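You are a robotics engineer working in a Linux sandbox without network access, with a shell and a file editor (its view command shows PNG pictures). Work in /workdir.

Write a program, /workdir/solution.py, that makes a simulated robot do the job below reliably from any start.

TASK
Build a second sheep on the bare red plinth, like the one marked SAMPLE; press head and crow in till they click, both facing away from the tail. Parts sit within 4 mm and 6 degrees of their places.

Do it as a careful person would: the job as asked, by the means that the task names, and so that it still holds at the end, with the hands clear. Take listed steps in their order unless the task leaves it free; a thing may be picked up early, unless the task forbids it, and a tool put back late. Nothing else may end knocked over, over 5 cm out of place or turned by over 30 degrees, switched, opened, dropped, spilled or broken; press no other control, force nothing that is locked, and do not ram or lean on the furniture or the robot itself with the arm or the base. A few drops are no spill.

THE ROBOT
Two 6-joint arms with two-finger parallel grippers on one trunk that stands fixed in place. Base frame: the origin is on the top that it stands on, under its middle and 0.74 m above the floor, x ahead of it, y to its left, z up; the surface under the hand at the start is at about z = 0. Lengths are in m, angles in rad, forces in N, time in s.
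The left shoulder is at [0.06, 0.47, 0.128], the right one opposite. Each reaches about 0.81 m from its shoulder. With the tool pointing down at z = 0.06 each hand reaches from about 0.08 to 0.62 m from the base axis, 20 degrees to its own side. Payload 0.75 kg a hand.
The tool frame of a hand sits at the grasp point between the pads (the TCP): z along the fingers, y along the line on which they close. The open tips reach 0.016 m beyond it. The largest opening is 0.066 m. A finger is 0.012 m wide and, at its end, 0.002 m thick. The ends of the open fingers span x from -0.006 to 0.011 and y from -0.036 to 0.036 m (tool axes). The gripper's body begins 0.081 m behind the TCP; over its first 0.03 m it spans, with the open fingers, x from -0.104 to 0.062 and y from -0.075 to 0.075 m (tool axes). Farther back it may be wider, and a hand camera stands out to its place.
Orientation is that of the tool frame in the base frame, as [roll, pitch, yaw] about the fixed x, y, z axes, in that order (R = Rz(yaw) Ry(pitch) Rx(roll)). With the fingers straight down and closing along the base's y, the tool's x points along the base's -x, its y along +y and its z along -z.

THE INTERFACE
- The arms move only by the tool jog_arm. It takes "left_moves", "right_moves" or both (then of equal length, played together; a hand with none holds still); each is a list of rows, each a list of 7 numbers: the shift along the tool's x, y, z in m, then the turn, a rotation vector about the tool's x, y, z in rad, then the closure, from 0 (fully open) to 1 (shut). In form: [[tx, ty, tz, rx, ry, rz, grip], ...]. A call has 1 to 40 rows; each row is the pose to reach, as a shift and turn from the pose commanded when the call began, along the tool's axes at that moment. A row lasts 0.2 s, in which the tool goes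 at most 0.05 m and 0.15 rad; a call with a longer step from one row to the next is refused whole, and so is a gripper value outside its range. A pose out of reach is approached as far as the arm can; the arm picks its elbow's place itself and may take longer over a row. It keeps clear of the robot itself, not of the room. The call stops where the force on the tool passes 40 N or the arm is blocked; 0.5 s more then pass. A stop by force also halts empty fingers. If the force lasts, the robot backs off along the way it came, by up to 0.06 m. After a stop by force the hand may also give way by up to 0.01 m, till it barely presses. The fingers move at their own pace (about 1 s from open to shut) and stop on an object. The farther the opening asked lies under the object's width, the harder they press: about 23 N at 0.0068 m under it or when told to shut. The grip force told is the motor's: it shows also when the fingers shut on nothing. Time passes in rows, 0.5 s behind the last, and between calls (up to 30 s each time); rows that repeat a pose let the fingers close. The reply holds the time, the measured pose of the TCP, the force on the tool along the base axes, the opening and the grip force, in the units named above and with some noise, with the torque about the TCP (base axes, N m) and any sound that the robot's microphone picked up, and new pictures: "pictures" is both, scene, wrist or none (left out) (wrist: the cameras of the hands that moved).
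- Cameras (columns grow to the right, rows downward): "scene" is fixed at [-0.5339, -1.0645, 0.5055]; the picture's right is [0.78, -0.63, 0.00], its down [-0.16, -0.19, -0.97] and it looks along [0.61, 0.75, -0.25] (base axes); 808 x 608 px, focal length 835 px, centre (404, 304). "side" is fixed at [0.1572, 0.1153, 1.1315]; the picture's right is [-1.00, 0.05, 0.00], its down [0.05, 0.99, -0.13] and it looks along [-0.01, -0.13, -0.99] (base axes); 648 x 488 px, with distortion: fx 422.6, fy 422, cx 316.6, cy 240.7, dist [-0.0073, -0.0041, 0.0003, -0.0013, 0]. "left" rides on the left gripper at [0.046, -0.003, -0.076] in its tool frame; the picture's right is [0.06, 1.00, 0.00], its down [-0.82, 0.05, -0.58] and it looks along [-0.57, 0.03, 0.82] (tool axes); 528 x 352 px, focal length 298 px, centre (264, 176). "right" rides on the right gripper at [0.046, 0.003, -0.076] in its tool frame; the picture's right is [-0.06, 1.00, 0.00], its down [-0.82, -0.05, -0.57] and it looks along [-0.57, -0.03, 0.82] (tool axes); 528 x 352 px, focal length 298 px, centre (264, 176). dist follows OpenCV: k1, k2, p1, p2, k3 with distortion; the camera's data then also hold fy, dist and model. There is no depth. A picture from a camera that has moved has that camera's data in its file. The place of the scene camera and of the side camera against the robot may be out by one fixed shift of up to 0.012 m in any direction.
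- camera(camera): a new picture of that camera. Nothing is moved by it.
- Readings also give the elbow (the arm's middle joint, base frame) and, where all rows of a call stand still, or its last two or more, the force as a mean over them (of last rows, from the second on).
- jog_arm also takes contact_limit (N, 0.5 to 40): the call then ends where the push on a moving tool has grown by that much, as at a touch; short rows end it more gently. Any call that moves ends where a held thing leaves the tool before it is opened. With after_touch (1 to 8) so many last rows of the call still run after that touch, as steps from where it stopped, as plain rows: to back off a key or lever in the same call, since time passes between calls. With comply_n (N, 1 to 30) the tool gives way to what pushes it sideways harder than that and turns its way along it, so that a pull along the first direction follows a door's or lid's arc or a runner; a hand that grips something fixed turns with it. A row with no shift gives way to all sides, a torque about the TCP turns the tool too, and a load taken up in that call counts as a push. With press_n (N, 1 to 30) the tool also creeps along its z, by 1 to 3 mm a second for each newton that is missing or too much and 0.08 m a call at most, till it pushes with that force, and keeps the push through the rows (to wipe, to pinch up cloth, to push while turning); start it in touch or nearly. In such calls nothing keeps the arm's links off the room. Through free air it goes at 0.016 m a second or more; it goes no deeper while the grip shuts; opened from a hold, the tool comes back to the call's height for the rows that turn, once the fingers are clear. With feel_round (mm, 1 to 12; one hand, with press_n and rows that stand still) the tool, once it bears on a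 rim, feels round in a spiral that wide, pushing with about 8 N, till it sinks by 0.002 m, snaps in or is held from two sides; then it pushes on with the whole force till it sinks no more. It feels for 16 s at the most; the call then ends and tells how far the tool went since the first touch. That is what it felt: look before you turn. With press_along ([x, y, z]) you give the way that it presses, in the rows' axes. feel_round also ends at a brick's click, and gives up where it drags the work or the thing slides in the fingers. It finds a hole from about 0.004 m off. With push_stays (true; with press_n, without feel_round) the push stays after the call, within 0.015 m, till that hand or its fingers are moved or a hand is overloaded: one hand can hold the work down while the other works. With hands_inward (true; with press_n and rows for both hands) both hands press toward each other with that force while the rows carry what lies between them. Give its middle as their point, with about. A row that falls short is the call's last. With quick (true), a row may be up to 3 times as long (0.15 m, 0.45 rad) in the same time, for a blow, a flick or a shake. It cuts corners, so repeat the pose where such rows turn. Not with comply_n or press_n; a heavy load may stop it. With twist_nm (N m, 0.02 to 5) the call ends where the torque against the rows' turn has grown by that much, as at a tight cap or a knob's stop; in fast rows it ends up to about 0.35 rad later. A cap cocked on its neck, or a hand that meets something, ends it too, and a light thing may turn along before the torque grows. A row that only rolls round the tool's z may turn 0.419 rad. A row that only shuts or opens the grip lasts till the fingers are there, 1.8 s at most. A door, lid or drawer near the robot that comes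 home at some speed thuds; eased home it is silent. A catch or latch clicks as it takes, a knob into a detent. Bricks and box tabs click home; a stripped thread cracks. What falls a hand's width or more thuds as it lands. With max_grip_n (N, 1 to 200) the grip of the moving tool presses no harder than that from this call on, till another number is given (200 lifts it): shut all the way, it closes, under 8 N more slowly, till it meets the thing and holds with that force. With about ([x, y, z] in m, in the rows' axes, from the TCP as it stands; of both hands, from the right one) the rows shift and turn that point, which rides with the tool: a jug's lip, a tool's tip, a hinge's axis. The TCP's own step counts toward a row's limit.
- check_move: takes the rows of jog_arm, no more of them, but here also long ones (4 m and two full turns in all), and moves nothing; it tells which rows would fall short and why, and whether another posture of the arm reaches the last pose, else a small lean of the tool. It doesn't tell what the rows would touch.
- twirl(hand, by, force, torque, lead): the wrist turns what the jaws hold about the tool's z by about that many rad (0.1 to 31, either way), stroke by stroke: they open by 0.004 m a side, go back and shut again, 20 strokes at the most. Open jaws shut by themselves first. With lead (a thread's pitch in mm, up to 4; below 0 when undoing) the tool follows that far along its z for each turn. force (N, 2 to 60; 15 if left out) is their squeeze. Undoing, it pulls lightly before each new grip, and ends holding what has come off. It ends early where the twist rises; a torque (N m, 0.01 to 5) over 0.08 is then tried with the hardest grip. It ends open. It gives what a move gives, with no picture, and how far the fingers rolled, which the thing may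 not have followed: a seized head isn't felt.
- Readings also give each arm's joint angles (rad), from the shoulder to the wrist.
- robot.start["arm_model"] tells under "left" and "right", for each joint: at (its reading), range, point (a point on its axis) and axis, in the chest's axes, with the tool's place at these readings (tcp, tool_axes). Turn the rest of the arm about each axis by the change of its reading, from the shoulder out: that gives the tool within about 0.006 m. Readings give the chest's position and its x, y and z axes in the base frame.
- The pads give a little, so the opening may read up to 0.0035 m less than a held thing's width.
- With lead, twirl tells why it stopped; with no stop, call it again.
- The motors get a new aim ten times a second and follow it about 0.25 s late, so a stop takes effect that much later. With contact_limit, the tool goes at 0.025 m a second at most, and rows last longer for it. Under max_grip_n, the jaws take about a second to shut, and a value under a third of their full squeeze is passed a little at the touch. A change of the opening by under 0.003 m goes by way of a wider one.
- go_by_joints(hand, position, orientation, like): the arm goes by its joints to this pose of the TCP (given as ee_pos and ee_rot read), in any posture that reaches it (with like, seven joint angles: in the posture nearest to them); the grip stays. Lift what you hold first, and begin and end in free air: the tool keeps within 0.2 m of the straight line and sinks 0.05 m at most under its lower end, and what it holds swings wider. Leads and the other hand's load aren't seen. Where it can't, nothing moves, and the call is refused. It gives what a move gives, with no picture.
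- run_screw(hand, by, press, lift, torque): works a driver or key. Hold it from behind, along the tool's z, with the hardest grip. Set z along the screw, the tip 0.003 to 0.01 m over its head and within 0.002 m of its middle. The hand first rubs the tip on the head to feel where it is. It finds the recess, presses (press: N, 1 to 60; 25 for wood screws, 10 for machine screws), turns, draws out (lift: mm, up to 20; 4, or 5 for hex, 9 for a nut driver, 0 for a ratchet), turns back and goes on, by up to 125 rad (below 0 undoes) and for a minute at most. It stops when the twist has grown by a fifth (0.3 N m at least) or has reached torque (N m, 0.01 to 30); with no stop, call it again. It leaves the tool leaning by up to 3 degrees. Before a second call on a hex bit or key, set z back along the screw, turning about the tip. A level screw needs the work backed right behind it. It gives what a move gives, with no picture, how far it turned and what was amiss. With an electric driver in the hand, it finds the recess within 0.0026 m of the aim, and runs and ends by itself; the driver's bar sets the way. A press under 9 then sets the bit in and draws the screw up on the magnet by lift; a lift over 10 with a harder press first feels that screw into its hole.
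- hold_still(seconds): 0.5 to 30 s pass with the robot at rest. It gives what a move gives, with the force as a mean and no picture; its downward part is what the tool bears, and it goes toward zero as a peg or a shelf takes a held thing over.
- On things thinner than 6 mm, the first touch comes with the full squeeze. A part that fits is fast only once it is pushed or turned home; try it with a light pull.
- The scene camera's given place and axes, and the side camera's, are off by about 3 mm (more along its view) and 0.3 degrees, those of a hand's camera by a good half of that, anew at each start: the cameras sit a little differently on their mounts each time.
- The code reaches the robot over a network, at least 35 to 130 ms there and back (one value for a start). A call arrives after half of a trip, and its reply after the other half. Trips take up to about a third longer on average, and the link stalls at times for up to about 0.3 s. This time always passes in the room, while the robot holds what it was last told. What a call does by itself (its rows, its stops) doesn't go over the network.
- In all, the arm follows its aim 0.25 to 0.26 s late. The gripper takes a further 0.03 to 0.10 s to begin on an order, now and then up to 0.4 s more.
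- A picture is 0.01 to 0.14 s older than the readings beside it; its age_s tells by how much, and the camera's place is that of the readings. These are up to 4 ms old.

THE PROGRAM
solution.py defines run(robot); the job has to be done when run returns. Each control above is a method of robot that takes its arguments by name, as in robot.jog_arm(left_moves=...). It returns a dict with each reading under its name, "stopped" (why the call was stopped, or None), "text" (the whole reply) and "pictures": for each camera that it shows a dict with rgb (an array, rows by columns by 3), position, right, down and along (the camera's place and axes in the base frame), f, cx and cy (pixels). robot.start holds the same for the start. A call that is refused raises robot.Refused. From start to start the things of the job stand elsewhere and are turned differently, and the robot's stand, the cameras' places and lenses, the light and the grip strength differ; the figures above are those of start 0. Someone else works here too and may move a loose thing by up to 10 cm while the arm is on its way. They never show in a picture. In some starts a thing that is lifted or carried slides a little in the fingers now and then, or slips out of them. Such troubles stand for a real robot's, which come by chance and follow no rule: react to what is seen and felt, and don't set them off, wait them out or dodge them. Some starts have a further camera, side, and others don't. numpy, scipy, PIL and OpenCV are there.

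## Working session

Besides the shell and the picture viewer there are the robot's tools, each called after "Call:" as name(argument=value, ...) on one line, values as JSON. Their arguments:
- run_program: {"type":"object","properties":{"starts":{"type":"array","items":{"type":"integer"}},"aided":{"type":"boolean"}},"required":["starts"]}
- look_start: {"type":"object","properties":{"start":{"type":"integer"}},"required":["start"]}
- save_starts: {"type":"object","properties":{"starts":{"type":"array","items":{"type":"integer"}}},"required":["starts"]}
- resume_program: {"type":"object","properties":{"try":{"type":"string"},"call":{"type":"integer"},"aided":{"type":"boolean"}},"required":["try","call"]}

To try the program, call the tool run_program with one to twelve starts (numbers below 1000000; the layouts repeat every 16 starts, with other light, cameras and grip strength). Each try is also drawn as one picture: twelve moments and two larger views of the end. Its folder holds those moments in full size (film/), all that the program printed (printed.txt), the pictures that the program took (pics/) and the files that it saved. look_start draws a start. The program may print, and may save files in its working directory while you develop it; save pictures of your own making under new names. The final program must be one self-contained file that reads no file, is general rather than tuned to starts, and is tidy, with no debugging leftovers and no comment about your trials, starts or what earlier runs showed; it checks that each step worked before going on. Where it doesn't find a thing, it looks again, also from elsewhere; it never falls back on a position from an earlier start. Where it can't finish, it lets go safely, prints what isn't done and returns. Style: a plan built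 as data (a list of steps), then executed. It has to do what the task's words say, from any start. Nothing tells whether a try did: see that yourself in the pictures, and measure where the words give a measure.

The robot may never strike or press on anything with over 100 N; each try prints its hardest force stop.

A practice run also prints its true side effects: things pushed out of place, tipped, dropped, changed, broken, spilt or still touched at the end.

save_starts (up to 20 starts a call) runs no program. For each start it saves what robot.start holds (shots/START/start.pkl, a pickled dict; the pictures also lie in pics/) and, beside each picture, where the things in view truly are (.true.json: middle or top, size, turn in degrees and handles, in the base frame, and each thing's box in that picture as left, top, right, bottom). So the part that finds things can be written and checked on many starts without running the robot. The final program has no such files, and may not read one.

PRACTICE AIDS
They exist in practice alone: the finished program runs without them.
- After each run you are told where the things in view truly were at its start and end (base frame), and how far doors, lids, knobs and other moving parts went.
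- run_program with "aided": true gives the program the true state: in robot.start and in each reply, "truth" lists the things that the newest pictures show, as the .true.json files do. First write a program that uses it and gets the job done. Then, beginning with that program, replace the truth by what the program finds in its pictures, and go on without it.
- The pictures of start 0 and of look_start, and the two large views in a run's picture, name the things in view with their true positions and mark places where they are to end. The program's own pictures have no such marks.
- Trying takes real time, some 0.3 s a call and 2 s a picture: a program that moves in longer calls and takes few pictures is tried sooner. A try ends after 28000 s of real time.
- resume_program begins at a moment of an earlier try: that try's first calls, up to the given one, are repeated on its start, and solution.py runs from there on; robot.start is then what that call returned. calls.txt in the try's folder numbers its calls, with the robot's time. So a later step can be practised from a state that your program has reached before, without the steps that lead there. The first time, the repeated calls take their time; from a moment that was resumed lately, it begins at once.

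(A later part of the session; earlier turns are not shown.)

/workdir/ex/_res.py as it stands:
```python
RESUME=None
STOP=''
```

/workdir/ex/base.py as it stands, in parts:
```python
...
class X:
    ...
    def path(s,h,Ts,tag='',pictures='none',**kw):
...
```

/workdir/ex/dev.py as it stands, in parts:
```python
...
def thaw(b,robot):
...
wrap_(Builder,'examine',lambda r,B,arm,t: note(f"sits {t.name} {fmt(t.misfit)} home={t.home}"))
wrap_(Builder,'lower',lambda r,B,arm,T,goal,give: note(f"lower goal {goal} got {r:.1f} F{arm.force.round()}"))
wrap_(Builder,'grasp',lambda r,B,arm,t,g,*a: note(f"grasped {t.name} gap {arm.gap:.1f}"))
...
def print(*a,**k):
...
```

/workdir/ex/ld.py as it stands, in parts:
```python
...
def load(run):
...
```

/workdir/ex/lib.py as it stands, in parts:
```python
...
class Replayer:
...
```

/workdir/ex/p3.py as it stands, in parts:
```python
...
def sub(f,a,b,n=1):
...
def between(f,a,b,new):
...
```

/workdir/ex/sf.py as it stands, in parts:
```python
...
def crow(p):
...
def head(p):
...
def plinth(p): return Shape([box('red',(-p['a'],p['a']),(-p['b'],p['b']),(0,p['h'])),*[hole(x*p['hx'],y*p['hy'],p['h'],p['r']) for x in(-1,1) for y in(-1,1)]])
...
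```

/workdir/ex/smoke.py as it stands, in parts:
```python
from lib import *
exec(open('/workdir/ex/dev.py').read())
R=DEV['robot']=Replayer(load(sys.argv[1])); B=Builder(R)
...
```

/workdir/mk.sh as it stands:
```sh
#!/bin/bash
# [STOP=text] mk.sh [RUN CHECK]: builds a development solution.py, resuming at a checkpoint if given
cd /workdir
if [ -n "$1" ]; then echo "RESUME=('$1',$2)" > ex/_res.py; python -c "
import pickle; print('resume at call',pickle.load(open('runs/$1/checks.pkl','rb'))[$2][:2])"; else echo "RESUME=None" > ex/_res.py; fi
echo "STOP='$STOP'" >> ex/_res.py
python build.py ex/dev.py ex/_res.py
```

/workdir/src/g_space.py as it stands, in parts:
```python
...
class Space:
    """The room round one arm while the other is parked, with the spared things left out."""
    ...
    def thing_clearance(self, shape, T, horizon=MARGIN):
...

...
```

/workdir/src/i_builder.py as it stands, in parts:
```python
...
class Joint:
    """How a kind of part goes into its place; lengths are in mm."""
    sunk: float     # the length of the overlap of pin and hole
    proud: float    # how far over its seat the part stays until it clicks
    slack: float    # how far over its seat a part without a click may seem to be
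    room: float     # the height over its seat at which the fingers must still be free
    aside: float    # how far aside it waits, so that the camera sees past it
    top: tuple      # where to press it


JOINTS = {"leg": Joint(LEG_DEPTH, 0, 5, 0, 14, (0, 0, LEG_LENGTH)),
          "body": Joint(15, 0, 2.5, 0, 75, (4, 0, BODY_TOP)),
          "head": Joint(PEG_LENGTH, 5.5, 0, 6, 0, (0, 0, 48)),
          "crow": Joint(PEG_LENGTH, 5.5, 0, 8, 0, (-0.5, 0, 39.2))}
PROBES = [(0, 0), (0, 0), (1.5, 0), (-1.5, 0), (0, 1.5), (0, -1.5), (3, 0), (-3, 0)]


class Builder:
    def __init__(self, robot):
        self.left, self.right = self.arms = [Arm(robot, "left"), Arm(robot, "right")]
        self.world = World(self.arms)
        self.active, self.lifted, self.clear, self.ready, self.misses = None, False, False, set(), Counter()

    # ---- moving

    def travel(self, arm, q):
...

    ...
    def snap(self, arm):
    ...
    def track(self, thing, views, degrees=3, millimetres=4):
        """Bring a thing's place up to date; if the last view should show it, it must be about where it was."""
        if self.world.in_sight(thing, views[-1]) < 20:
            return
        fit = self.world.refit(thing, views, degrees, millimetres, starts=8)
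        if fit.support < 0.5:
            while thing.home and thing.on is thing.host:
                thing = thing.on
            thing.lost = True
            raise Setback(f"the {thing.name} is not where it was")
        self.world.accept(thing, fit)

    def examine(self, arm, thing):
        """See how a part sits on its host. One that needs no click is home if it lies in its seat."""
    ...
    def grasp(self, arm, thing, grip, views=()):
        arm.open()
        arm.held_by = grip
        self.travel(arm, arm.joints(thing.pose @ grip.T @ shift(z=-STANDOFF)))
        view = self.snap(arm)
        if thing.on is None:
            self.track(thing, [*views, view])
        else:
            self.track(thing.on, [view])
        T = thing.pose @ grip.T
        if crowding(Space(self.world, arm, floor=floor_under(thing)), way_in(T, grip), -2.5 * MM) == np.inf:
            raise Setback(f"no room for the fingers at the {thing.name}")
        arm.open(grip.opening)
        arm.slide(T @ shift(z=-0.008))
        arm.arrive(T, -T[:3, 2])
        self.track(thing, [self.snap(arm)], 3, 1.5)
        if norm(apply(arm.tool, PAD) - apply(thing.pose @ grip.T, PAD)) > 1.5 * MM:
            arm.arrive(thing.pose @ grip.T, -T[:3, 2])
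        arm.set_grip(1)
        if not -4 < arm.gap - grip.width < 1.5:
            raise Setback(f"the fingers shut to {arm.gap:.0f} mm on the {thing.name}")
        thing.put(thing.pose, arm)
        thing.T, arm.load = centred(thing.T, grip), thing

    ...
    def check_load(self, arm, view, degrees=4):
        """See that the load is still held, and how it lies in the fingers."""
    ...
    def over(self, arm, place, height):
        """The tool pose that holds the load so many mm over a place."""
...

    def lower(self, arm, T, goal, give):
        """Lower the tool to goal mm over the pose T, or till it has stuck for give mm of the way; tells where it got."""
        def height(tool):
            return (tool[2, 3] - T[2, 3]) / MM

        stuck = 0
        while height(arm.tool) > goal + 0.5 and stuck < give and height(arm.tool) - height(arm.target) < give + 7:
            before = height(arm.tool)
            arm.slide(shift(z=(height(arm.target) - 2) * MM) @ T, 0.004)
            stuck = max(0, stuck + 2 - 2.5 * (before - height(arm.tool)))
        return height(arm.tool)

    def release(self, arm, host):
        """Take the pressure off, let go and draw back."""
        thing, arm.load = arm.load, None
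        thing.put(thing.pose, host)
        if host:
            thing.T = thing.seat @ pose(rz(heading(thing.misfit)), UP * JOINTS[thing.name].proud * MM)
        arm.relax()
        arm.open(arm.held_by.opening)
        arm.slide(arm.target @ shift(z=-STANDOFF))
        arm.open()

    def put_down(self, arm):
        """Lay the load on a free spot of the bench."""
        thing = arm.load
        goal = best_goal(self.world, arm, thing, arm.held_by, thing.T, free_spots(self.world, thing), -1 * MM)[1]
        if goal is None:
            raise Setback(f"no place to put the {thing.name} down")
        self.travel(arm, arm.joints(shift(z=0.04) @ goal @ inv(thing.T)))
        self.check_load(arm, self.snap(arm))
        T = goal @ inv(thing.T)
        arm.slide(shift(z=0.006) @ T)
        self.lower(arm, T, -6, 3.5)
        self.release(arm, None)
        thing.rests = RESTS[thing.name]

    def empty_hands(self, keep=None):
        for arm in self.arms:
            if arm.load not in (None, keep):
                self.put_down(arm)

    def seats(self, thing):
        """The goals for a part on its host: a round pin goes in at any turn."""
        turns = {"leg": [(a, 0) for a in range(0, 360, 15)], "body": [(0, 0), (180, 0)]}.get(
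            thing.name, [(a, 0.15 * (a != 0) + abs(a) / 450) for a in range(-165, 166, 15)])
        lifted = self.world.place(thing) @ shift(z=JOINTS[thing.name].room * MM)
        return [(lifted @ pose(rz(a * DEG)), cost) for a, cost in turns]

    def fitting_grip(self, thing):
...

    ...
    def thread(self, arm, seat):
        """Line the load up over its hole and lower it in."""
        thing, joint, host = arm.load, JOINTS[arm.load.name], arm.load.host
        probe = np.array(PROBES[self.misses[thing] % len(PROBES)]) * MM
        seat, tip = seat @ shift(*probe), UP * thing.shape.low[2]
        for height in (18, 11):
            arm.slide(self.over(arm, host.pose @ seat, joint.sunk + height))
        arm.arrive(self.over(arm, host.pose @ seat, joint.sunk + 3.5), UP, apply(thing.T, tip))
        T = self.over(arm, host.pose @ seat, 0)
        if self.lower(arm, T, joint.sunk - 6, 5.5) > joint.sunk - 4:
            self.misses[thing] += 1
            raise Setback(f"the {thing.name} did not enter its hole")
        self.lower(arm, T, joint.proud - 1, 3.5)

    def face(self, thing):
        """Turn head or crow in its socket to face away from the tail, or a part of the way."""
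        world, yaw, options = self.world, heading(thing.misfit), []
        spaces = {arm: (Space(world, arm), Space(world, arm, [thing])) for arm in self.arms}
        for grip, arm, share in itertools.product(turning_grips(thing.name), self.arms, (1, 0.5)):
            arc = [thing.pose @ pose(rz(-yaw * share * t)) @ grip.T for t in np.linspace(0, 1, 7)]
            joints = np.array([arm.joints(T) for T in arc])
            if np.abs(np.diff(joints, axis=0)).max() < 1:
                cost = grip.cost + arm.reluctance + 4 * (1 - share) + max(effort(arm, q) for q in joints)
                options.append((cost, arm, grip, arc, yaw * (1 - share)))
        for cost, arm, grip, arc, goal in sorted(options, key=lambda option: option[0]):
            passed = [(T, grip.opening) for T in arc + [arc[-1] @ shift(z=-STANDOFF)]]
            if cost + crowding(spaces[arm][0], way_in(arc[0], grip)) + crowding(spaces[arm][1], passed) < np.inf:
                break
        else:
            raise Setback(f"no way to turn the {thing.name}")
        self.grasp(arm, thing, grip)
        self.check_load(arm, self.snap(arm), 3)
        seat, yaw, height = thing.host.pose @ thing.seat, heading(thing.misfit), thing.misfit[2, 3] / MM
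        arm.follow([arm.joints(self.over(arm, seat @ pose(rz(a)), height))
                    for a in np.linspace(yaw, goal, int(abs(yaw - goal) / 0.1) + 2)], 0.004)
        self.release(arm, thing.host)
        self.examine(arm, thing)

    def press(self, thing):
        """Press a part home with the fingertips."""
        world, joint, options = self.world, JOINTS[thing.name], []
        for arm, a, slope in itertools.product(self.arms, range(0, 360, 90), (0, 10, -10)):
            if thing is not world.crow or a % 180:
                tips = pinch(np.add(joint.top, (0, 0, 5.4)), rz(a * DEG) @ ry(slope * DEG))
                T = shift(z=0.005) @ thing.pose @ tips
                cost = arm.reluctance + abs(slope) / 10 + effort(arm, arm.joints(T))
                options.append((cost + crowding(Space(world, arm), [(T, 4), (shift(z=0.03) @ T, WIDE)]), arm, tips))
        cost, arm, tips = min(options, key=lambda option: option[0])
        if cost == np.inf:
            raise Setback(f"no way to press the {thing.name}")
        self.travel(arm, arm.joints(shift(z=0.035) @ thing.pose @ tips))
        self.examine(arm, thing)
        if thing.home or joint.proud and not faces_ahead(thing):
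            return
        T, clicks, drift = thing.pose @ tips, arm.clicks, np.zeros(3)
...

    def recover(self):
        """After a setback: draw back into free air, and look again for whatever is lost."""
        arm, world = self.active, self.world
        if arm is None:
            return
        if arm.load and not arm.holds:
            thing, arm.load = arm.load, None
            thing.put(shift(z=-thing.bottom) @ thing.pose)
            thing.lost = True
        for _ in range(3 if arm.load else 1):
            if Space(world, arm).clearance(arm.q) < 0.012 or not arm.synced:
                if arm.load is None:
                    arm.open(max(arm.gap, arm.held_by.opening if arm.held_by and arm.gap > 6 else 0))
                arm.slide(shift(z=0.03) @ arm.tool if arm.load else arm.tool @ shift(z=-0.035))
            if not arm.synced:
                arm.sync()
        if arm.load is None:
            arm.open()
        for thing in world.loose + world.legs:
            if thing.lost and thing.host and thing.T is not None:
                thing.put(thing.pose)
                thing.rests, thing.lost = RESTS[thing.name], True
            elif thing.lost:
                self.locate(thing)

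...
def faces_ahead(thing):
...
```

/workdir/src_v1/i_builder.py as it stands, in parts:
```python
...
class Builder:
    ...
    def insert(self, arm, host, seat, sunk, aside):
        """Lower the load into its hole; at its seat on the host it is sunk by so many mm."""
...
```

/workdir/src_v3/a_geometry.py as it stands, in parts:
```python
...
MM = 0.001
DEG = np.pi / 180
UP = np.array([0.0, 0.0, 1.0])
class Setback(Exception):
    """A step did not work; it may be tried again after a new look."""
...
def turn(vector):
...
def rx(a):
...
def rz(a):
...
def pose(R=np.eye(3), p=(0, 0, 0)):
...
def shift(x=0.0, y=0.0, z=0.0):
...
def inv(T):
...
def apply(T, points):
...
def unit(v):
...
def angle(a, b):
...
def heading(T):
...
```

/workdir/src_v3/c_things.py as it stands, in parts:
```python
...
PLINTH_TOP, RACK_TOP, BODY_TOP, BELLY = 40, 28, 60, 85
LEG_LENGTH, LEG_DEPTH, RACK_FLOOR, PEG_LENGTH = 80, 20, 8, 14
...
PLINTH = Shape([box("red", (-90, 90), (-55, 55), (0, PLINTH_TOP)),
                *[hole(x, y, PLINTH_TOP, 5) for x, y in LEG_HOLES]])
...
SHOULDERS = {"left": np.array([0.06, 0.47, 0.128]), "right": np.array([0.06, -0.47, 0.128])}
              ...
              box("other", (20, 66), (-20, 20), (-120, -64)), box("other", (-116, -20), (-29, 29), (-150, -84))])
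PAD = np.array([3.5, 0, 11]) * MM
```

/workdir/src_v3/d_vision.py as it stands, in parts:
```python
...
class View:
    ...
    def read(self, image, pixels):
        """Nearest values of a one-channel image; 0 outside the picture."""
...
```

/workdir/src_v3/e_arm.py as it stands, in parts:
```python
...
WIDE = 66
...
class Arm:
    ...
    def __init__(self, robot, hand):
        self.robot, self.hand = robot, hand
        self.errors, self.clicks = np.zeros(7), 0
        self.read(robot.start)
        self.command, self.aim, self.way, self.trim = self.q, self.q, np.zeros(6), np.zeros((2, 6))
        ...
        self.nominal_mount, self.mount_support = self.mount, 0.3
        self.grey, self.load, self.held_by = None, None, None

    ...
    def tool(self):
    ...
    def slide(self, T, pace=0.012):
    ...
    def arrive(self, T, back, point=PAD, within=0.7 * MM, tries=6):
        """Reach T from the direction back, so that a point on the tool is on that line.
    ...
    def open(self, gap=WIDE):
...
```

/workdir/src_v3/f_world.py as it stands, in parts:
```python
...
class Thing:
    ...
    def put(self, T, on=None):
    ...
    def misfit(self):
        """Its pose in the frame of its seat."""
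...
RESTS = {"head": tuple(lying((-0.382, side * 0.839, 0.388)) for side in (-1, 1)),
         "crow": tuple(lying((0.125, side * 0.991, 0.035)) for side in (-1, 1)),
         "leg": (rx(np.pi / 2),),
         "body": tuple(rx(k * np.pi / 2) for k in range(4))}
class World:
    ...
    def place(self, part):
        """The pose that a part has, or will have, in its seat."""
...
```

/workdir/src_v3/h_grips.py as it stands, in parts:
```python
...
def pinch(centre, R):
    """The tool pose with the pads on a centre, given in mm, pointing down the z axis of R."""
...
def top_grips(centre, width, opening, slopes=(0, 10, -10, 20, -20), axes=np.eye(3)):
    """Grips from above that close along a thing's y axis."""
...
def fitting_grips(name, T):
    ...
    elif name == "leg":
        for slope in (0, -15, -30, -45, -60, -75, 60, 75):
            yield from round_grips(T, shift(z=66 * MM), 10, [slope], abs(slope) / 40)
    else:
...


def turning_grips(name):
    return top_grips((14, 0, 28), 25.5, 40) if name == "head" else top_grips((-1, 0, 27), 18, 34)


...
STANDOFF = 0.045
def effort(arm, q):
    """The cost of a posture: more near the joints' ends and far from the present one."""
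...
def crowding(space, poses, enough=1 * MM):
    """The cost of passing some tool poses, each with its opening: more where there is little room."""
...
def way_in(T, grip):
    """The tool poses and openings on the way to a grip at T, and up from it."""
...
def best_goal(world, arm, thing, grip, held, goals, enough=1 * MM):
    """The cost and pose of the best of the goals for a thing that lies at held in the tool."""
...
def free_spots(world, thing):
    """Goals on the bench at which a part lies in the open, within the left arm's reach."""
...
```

```bash
cd /workdir; cat > /tmp/p.py <<'E'
import sys; sys.path.insert(0,'/workdir/ex')
from p3 import *
F='i_builder.py'
between(F,'    sunk: float ','class Builder:','''    sunk: float     # the length of the overlap of pin and hole
    proud: float    # how far over its seat the part stays until it clicks
    let_go: float   # the height over its seat at which it is let go
    slack: float    # how far over its seat a part without a click may seem to be
    room: float     # the height over its seat at which the fingers must still be free
    aside: float    # how far aside it waits, so that the camera sees past it
    push: float     # the force, in N, with which it may be urged into its hole
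    top: tuple      # where to press it


JOINTS = {"leg": Joint(LEG_DEPTH, 0, -1, 5, 0, 14, 14, (0, 0, LEG_LENGTH)),
          "body": Joint(15, 0, -1, 2.5, 0, 75, 11, (4, 0, BODY_TOP)),
          "head": Joint(PEG_LENGTH, 5.5, 5.5, 0, 6, 0, 11, (0, 0, 48)),
          "crow": Joint(PEG_LENGTH, 1.5, 4.5, 0, 8, 0, 11, (-0.5, 0, 39.2))}
TOUCH = 8               # N, as read with the joints' friction
TURNING_HEIGHT = 7      # mm over the seat, so that the peg can't click while it turns
PROBES = [(0, 0), (0, 0), (1.5, 0), (-1.5, 0), (0, 1.5), (0, -1.5), (3, 0), (-3, 0)]


''')
between(F,'    def lower(self','    def release','''    def lower(self, arm, T, goal, push=TOUCH):
        """Lower the tool to goal mm over the pose T, or till it sticks against a push; tells where it got."""
        def height(tool):
            return (tool[2, 3] - T[2, 3]) / MM

        while height(arm.tool) > goal + 0.5 and height(arm.tool) - height(arm.target) < 1.3 * push:
            before = height(arm.tool)
            arm.slide(shift(z=(height(arm.target) - 2) * MM) @ T, 0.004)
            if before - height(arm.tool) < 0.8 and arm.force[2] > push:
                break
        return height(arm.tool)

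''')
between(F,'    def put_down','    def empty_hands','''    def put_down(self, arm):
        """Lay the load on a free spot of the bench, or else where it came from."""
        thing = arm.load
        spots = free_spots(self.world, thing) + [(arm.taken_from, 5)] * (arm.taken_from is not None)
        for enough in (-1 * MM, -3 * MM):
            goal = best_goal(self.world, arm, thing, arm.held_by, thing.T, spots, enough)[1]
            if goal is not None:
                break
        else:
            raise Setback(f"no place to put the {thing.name} down")
        self.travel(arm, arm.joints(shift(z=0.04) @ goal @ inv(thing.T)))
        self.check_load(arm, self.snap(arm))
        T = goal @ inv(thing.T)
        arm.slide(shift(z=0.006) @ T)
        self.lower(arm, T, -6)
        self.release(arm, None)
        thing.rests = RESTS[thing.name]

''')
sub(F,'''        thing.put(thing.pose, arm)
        thing.T, arm.load''','''        arm.taken_from = shift(z=2 * MM) @ thing.pose if thing.on is None else None
        thing.put(thing.pose, arm)
        thing.T, arm.load''')
sub('e_arm.py','self.grey, self.load, self.held_by = None, None, None','self.grey, self.load, self.held_by, self.taken_from = None, None, None, None')
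sub(F,'0.15 * (a != 0) + abs(a) / 450','0.5 * (a != 0) + abs(a) / 450')
sub(F,'seat, tip = seat @ shift(*probe), UP','seat, tip = shift(*probe) @ seat, UP')
sub(F,'self.lower(arm, T, joint.sunk - 6, 5.5)','self.lower(arm, T, joint.sunk - 6, joint.push)')
sub(F,'self.lower(arm, T, joint.proud - 1, 3.5)','self.lower(arm, T, joint.let_go)')
sub(F,'views[-1]) < 20:','views[-1]) < (20 if thing.host else 40):')
between(F,'    def face(self','    def recover','''    def face(self, thing):
        """Turn head or crow in its socket to face away from the tail, or a part of the way."""
        world, yaw, options = self.world, heading(thing.misfit), []
        spaces = {arm: (Space(world, arm), Space(world, arm, [thing])) for arm in self.arms}
        lift = shift(z=TURNING_HEIGHT * MM - thing.misfit[2, 3])
        for grip, arm, share in itertools.product(turning_grips(thing.name), self.arms, (1, 0.5, 0.25)):
            arc = [thing.pose @ grip.T]
            arc += [lift @ thing.pose @ pose(rz(-yaw * share * t)) @ grip.T for t in np.linspace(0, 1, 7)]
            joints = np.array([arm.joints(T) for T in arc])
            if np.abs(np.diff(joints, axis=0)).max() < 1:
                cost = grip.cost + arm.reluctance + 4 * (1 - share) + max(effort(arm, q) for q in joints)
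                options.append((cost, arm, grip, arc, yaw * (1 - share)))
        for cost, arm, grip, arc, goal in sorted(options, key=lambda option: option[0]):
            passed = [(T, grip.opening) for T in arc + [arc[-1] @ shift(z=-STANDOFF)]]
            if cost + crowding(spaces[arm][0], way_in(arc[0], grip)) + crowding(spaces[arm][1], passed) < np.inf:
                break
        else:
            raise Setback(f"no way to turn the {thing.name}")
        self.grasp(arm, thing, grip)
        self.check_load(arm, self.snap(arm), 3)
        seat, yaw, height = thing.host.pose @ thing.seat, heading(thing.misfit), TURNING_HEIGHT
        for a in np.linspace(yaw, goal, int(abs(yaw - goal) / 0.4) + 2):
            arm.slide(self.over(arm, seat @ pose(rz(a)), height), 0.004)
            height += 0.5 * (TURNING_HEIGHT - thing.misfit[2, 3] / MM)
        self.lower(arm, self.over(arm, seat @ pose(rz(goal)), 0), JOINTS[thing.name].let_go)
        self.release(arm, thing.host)
        self.examine(arm, thing)

    def press(self, thing):
        """Press a part home with the fingertips; where it is far off, the hand leans back toward its shoulder."""
        world, joint, options = self.world, JOINTS[thing.name], []
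        for arm, a, lean in itertools.product(self.arms, range(0, 360, 90), (0, 10, 20, 30)):
            if thing is not world.crow or a % 180:
                across = thing.pose[:3, :3].T @ unit(np.cross(thing.middle - SHOULDERS[arm.hand], UP))
                tips = pinch(joint.top, turn(across * lean * DEG) @ rz(a * DEG)) @ shift(z=PAD[2] - FINGERTIP)
                T = shift(z=0.005) @ thing.pose @ tips
                cost = arm.reluctance + lean / 10 + max(effort(arm, arm.joints(shift(z=z) @ T)) for z in (0, 0.03))
                options.append((cost + crowding(Space(world, arm), [(T, 4), (shift(z=0.03) @ T, WIDE)]), arm, tips))
        cost, arm, tips = min(options, key=lambda option: option[0])
        if cost == np.inf:
            raise Setback(f"no way to press the {thing.name}")
        self.travel(arm, arm.joints(shift(z=0.035) @ thing.pose @ tips))
        self.examine(arm, thing)
        if thing.home or joint.proud and not faces_ahead(thing):
            return
        T, clicks, drift = thing.pose @ tips, arm.clicks, np.zeros(3)
        arm.open(4)
        arm.slide(shift(z=0.012) @ T)
        arm.arrive(shift(z=0.004) @ T, UP)
        most = min(arm.force[2] + (30 if joint.proud else 15), 35)
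        for depth in np.arange(0, 46, 2) * MM:
            arm.slide(shift(*drift - depth * UP) @ T, 0.004)
            drift[:2] -= 0.8 * (apply(arm.tool, PAD) - apply(T, PAD))[:2]
            if arm.clicks > clicks or arm.force[2] > most:
                break
        clicked = joint.proud and arm.clicks > clicks
        if clicked:
            thing.T, thing.home = thing.seat @ pose(rz(heading(thing.misfit))), True
        arm.slide(shift(z=0.035) @ T)
        arm.open()
        if not clicked:
            self.examine(arm, thing)
        if not thing.home:
            raise Setback(f"the {thing.name} did not go home")

''')
sub('c_things.py','PAD = np.array([3.5, 0, 11]) * MM','PAD, FINGERTIP = np.array([3.5, 0, 11]) * MM, 16.4 * MM')
G='h_grips.py'
sub(G,'for slope in (0, -15, -30, -45, -60, -75, 60, 75):','for slope in (0, -12, 60, 70):')
sub(G,'''    return top_grips((14, 0, 28), 25.5, 40) if name == "head" else top_grips((-1, 0, 27), 18, 34)
''','''    """Grips from above on head or crow, also askew for places that are far off."""
    centre, width, opening = {"head": ((14, 0, 28), 25.5, 40), "crow": ((-1, 0, 27), 18, 34)}[name]
    for askew in (0, 14, -14):
        for grip in top_grips(centre, width, opening, axes=rx(askew * DEG)):
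            yield replace(grip, cost=grip.cost + abs(askew) / 10)
''')
E
python /tmp/p.py; sed -i 's/lambda r,B,arm,T,goal,give:/lambda r,B,arm,T,goal,push=0:/' ex/dev.py; python build.py; cat ex/smoke.py; sed -n 1,200p ex/lib.py | grep -n "class\|def "
```

```text
1963 lines
from lib import *
exec(open('/workdir/ex/dev.py').read())
R=DEV['robot']=Replayer(load(sys.argv[1])); B=Builder(R)
try: execute(B,plan_for(B))
except SystemExit: pass
except Exception: traceback.print_exc(limit=-4)
builtins.print('\n'.join(TRACE[:60]))
4:def rpose(d,h): return pose(Rotation.from_euler('xyz',d[h+'_ee_rot']).as_matrix(),d[h+'_ee_pos'])
5:def history(L,h='left'):
16:def draw(view,items,sc=1,crop=None,gam=.7,reach=3):
26:class Fake:
27:    def __init__(s,L): s.start=L[0]; s.cur=None
28:    def camera(s,camera): return s.cur
29:def replay(run,fit=True):
32:    def gen():
44:def truths(L):
49:class Replayer:
50:    class Refused(Exception): pass
51:    def __init__(s,L): s.L=L; s.start=s.last=L[0]; s.i=0; s.note=None; s.arms=[]
52:    def save(s): pass
54:    def camera(s,camera):
62:    def __getattr__(s,name):
63:        def f(**kw):
69:def _ai2(self,robot,hand):
```

```bash
cd /workdir; cat > ex/feas.py <<'E'
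# feas.py SEED N: planning-only feasibility of fitting, turning and pressing head and crow at random plinth places
from lib import *
exec(open('/workdir/ex/dev.py').read())
L=load('017_start6'); R=DEV['robot']=Replayer(L); C=pickle.load(open('/workdir/runs/017_start6/checks.pkl','rb'))
rng=np.random.default_rng(int(sys.argv[1]))
class Got(Exception): pass
def stop(*a,**k):
    f=sys._getframe(1); raise Got(dict(f.f_locals))
for n in range(int(sys.argv[2])):
    B=thaw(C[4][2],R); W=B.world; B.grasp=B.travel=stop
    while True:
        x,y,a=rng.uniform(.12,.44),rng.uniform(.03,.3),rng.uniform(-np.pi,np.pi); T=pose(rz(a),(x,y,0))
        if Space(W,B.left,[W.plinth,W.body,W.head,W.crow],floor=-1).thing_clearance(PLINTH,T)>0.015: break
    if n<int(sys.argv[2])//2:
        while True:
            x,y,a=rng.uniform(.37,.44),rng.uniform(.03,.1),rng.uniform(-np.pi,np.pi); T=pose(rz(a),(x,y,0))
            if Space(W,B.left,[W.plinth,W.body,W.head,W.crow],floor=-1).thing_clearance(PLINTH,T)>0.015: break
    W.plinth.T=T; W.head.T=W.crow.T=None
    for t in W.legs+[W.body]: t.T,t.on,t.home=t.seat,t.host,True
    out=f"{x*1e3:.0f} {y*1e3:.0f} {np.degrees(a):.0f}"
    for t in (W.head,W.crow):
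        # lay it at a free spot, find the fitting grip
        t.on=None; t.T=shift(.3,.4,.5); S=free_spots(W,t); S.sort(key=lambda s:s[1]); S=[s for s in S if s[1]<S[0][1]+1e-9]
        t.T=shift(z=-2*MM)@S[rng.integers(len(S))][0]
        c,arm,g=B.fitting_grip(t)
        if not arm: out+=f" | {t.name} NOGRIP"; yaw=1.5
        else:
            goal=best_goal(W,arm,t,g,inv(g.T),B.seats(t))[1]; yaw=heading(inv(W.place(t))@goal)
            out+=f" | {t.name} {arm.hand[0]} {c:.1f} s{np.degrees(angle(-g.T[:3,2],UP)):.0f} yaw {np.degrees(yaw):.0f}"
        t.on=t.host
        for k in range(6):
            t.T=t.seat@pose(rz(yaw),UP*JOINTS[t.name].proud*MM)
            if faces_ahead(t): break
            try: B.face(t)
            except Got as e: d=e.args[0]; yaw=d['goal']; out+=f" >{np.degrees(yaw):.0f}{d['arm'].hand[0]}({d['grip'].cost:.1f})"
            except Setback as e: out+=' NOTURN'; yaw=0
        try: B.press(t)
        except Got as e: d=e.args[0]; out+=f" p{d['arm'].hand[0]}{np.degrees(angle(-d['tips'][:3,2],UP)):.0f}"
        except Setback: out+=' NOPRESS'
        t.T,t.home=t.seat,True
    builtins.print(out,flush=True)
E
(OMP_NUM_THREADS=1 timeout 500 python ex/feas.py 1 14 > /tmp/f1.txt 2>&1 &  OMP_NUM_THREADS=1 timeout 500 python ex/feas.py 2 14 > /tmp/f2.txt 2>&1; wait); cat /tmp/f1.txt /tmp/f2.txt
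```

```text
372 83 14 | head l 1.6 s70 yaw -30 >-0l(0.0) pl0 | crow l 1.7 s70 yaw -75 >-0l(0.0) pl0
370 75 79 | head l 1.6 s70 yaw 90 >0l(0.0) pl0 | crow l 1.1 s70 yaw -0 pl0
416 47 97 | head l 1.3 s70 yaw -0 pl10 | crow r 1.9 s70 yaw -75 >-38l(1.4) >-0l(1.7) pl20
382 56 -66 | head l 1.1 s70 yaw -0 pl20 | crow l 1.6 s70 yaw 30 >0l(0.0) pl0
387 48 -154 | head l 1.8 s65 yaw 75 >0r(0.7) pl10 | crow l 2.2 s75 yaw -0 pl10
390 52 -67 | head l 1.3 s65 yaw -0 pl20 | crow l 1.5 s70 yaw 30 >0l(0.0) pl0
383 57 -97 | head l 1.5 s70 yaw 30 >0l(0.7) pl10 | crow l 1.7 s70 yaw 60 >0l(0.0) pl0
281 35 -2 | head l 1.6 s70 yaw -30 >-0l(0.0) pl0 | crow l 1.0 s70 yaw 0 pl0
128 151 -46 | head l 1.6 s70 yaw -30 >-0l(0.0) pl0 | crow l 1.6 s70 yaw -45 >-0l(0.0) pl0
161 90 22 | head l 1.6 s70 yaw 120 >0l(0.0) pl0 | crow l 1.9 s70 yaw -135 >-0l(0.0) pl0
370 98 -153 | head l 1.8 s65 yaw 60 >0l(0.0) pl0 | crow r 1.2 s70 yaw -0 pl0
316 39 -113 | head l 1.5 s70 yaw 30 >0l(0.3) pl10 | crow l 1.7 s70 yaw 75 >0l(0.0) pl0
303 73 163 | head l 1.7 s70 yaw -90 >-0l(0.0) pl0 | crow l 1.0 s70 yaw 0 pl0
283 69 78 | head l 1.1 s70 yaw 0 pl0 | crow l 1.8 s70 yaw -150 >-0l(0.0) pl0
414 98 66 | head l 2.4 s60 yaw -75 >-0l(0.0) pl0 | crow l 1.8 s70 yaw -135 >-0l(1.7) pl10
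378 37 -107 | head l 2.7 s85 yaw 75 >0l(0.7) pl20 | crow l 1.7 s70 yaw 75 >0l(0.3) pl10
385 37 -166 | head l 1.8 s75 yaw -120 >-0l(0.3) pl10 | crow l 1.8 s70 yaw 150 >75l(0.3) >0l(1.4) pl10
377 62 -4 | head l 1.6 s70 yaw -30 >-0l(0.3) pl10 | crow l 1.2 s70 yaw 0 pl0
378 34 173 | head l 1.0 s70 yaw 0 pl10 | crow l 1.0 s70 yaw 0 pl10
396 67 -178 | head l 1.7 s75 yaw -105 >-0l(0.0) pl0 | crow l 1.2 s75 yaw -0 pl10
383 62 61 | head l 1.2 s70 yaw -0 pl0 | crow l 1.1 s75 yaw -0 pl10
348 82 18 | head l 1.7 s70 yaw -0 pl0 | crow l 1.7 s70 yaw -90 >-0l(0.0) pl0
335 85 -87 | head l 1.0 s70 yaw 0 pl0 | crow l 1.1 s75 yaw 0 pl0
382 62 168 | head l 1.0 s70 yaw 0 pl0 | crow l 1.8 s70 yaw -165 >-82l(1.4) >-0l(0.3) pl10
343 53 -11 | head l 1.5 s70 yaw -30 >-0l(0.3) pl10 | crow l 1.0 s70 yaw -0 pl0
197 71 -39 | head l 1.7 s70 yaw -30 >-0l(0.0) pl0 | crow l 1.0 s70 yaw 0 pl0
427 222 86 | head l 1.7 s70 yaw 105 >0l(0.0) pl0 | crow l 1.1 s70 yaw 0 pl0
206 100 -28 | head l 2.1 s75 yaw -135 >-0l(0.0) pl0 | crow l 1.8 s70 yaw -75 >-0l(0.0) pl0
```

```bash
cd /workdir; ./mk.sh; OMP_NUM_THREADS=1 timeout 300 python ex/smoke.py 017_start2 2>&1 | tail -5 | cut -c1-150
```

```text
2056 lines
c13 search block s=0.71/67 m=0.67 at [ 318. -111.   12.] tilt 0
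c13 search crow s=0.68/45 m=0.79 at [460. -49.  13.] tilt 88
c20 search block s=0.78/71 m=0.67 at [ 313. -119.   12.] tilt 0
c22 search lantern s=0.85/64 m=0.85 at [ 307. -347.  114.] tilt 0
c26 search head s=0.92/182 m=0.91 at [208.  60.  13.] tilt 67
```

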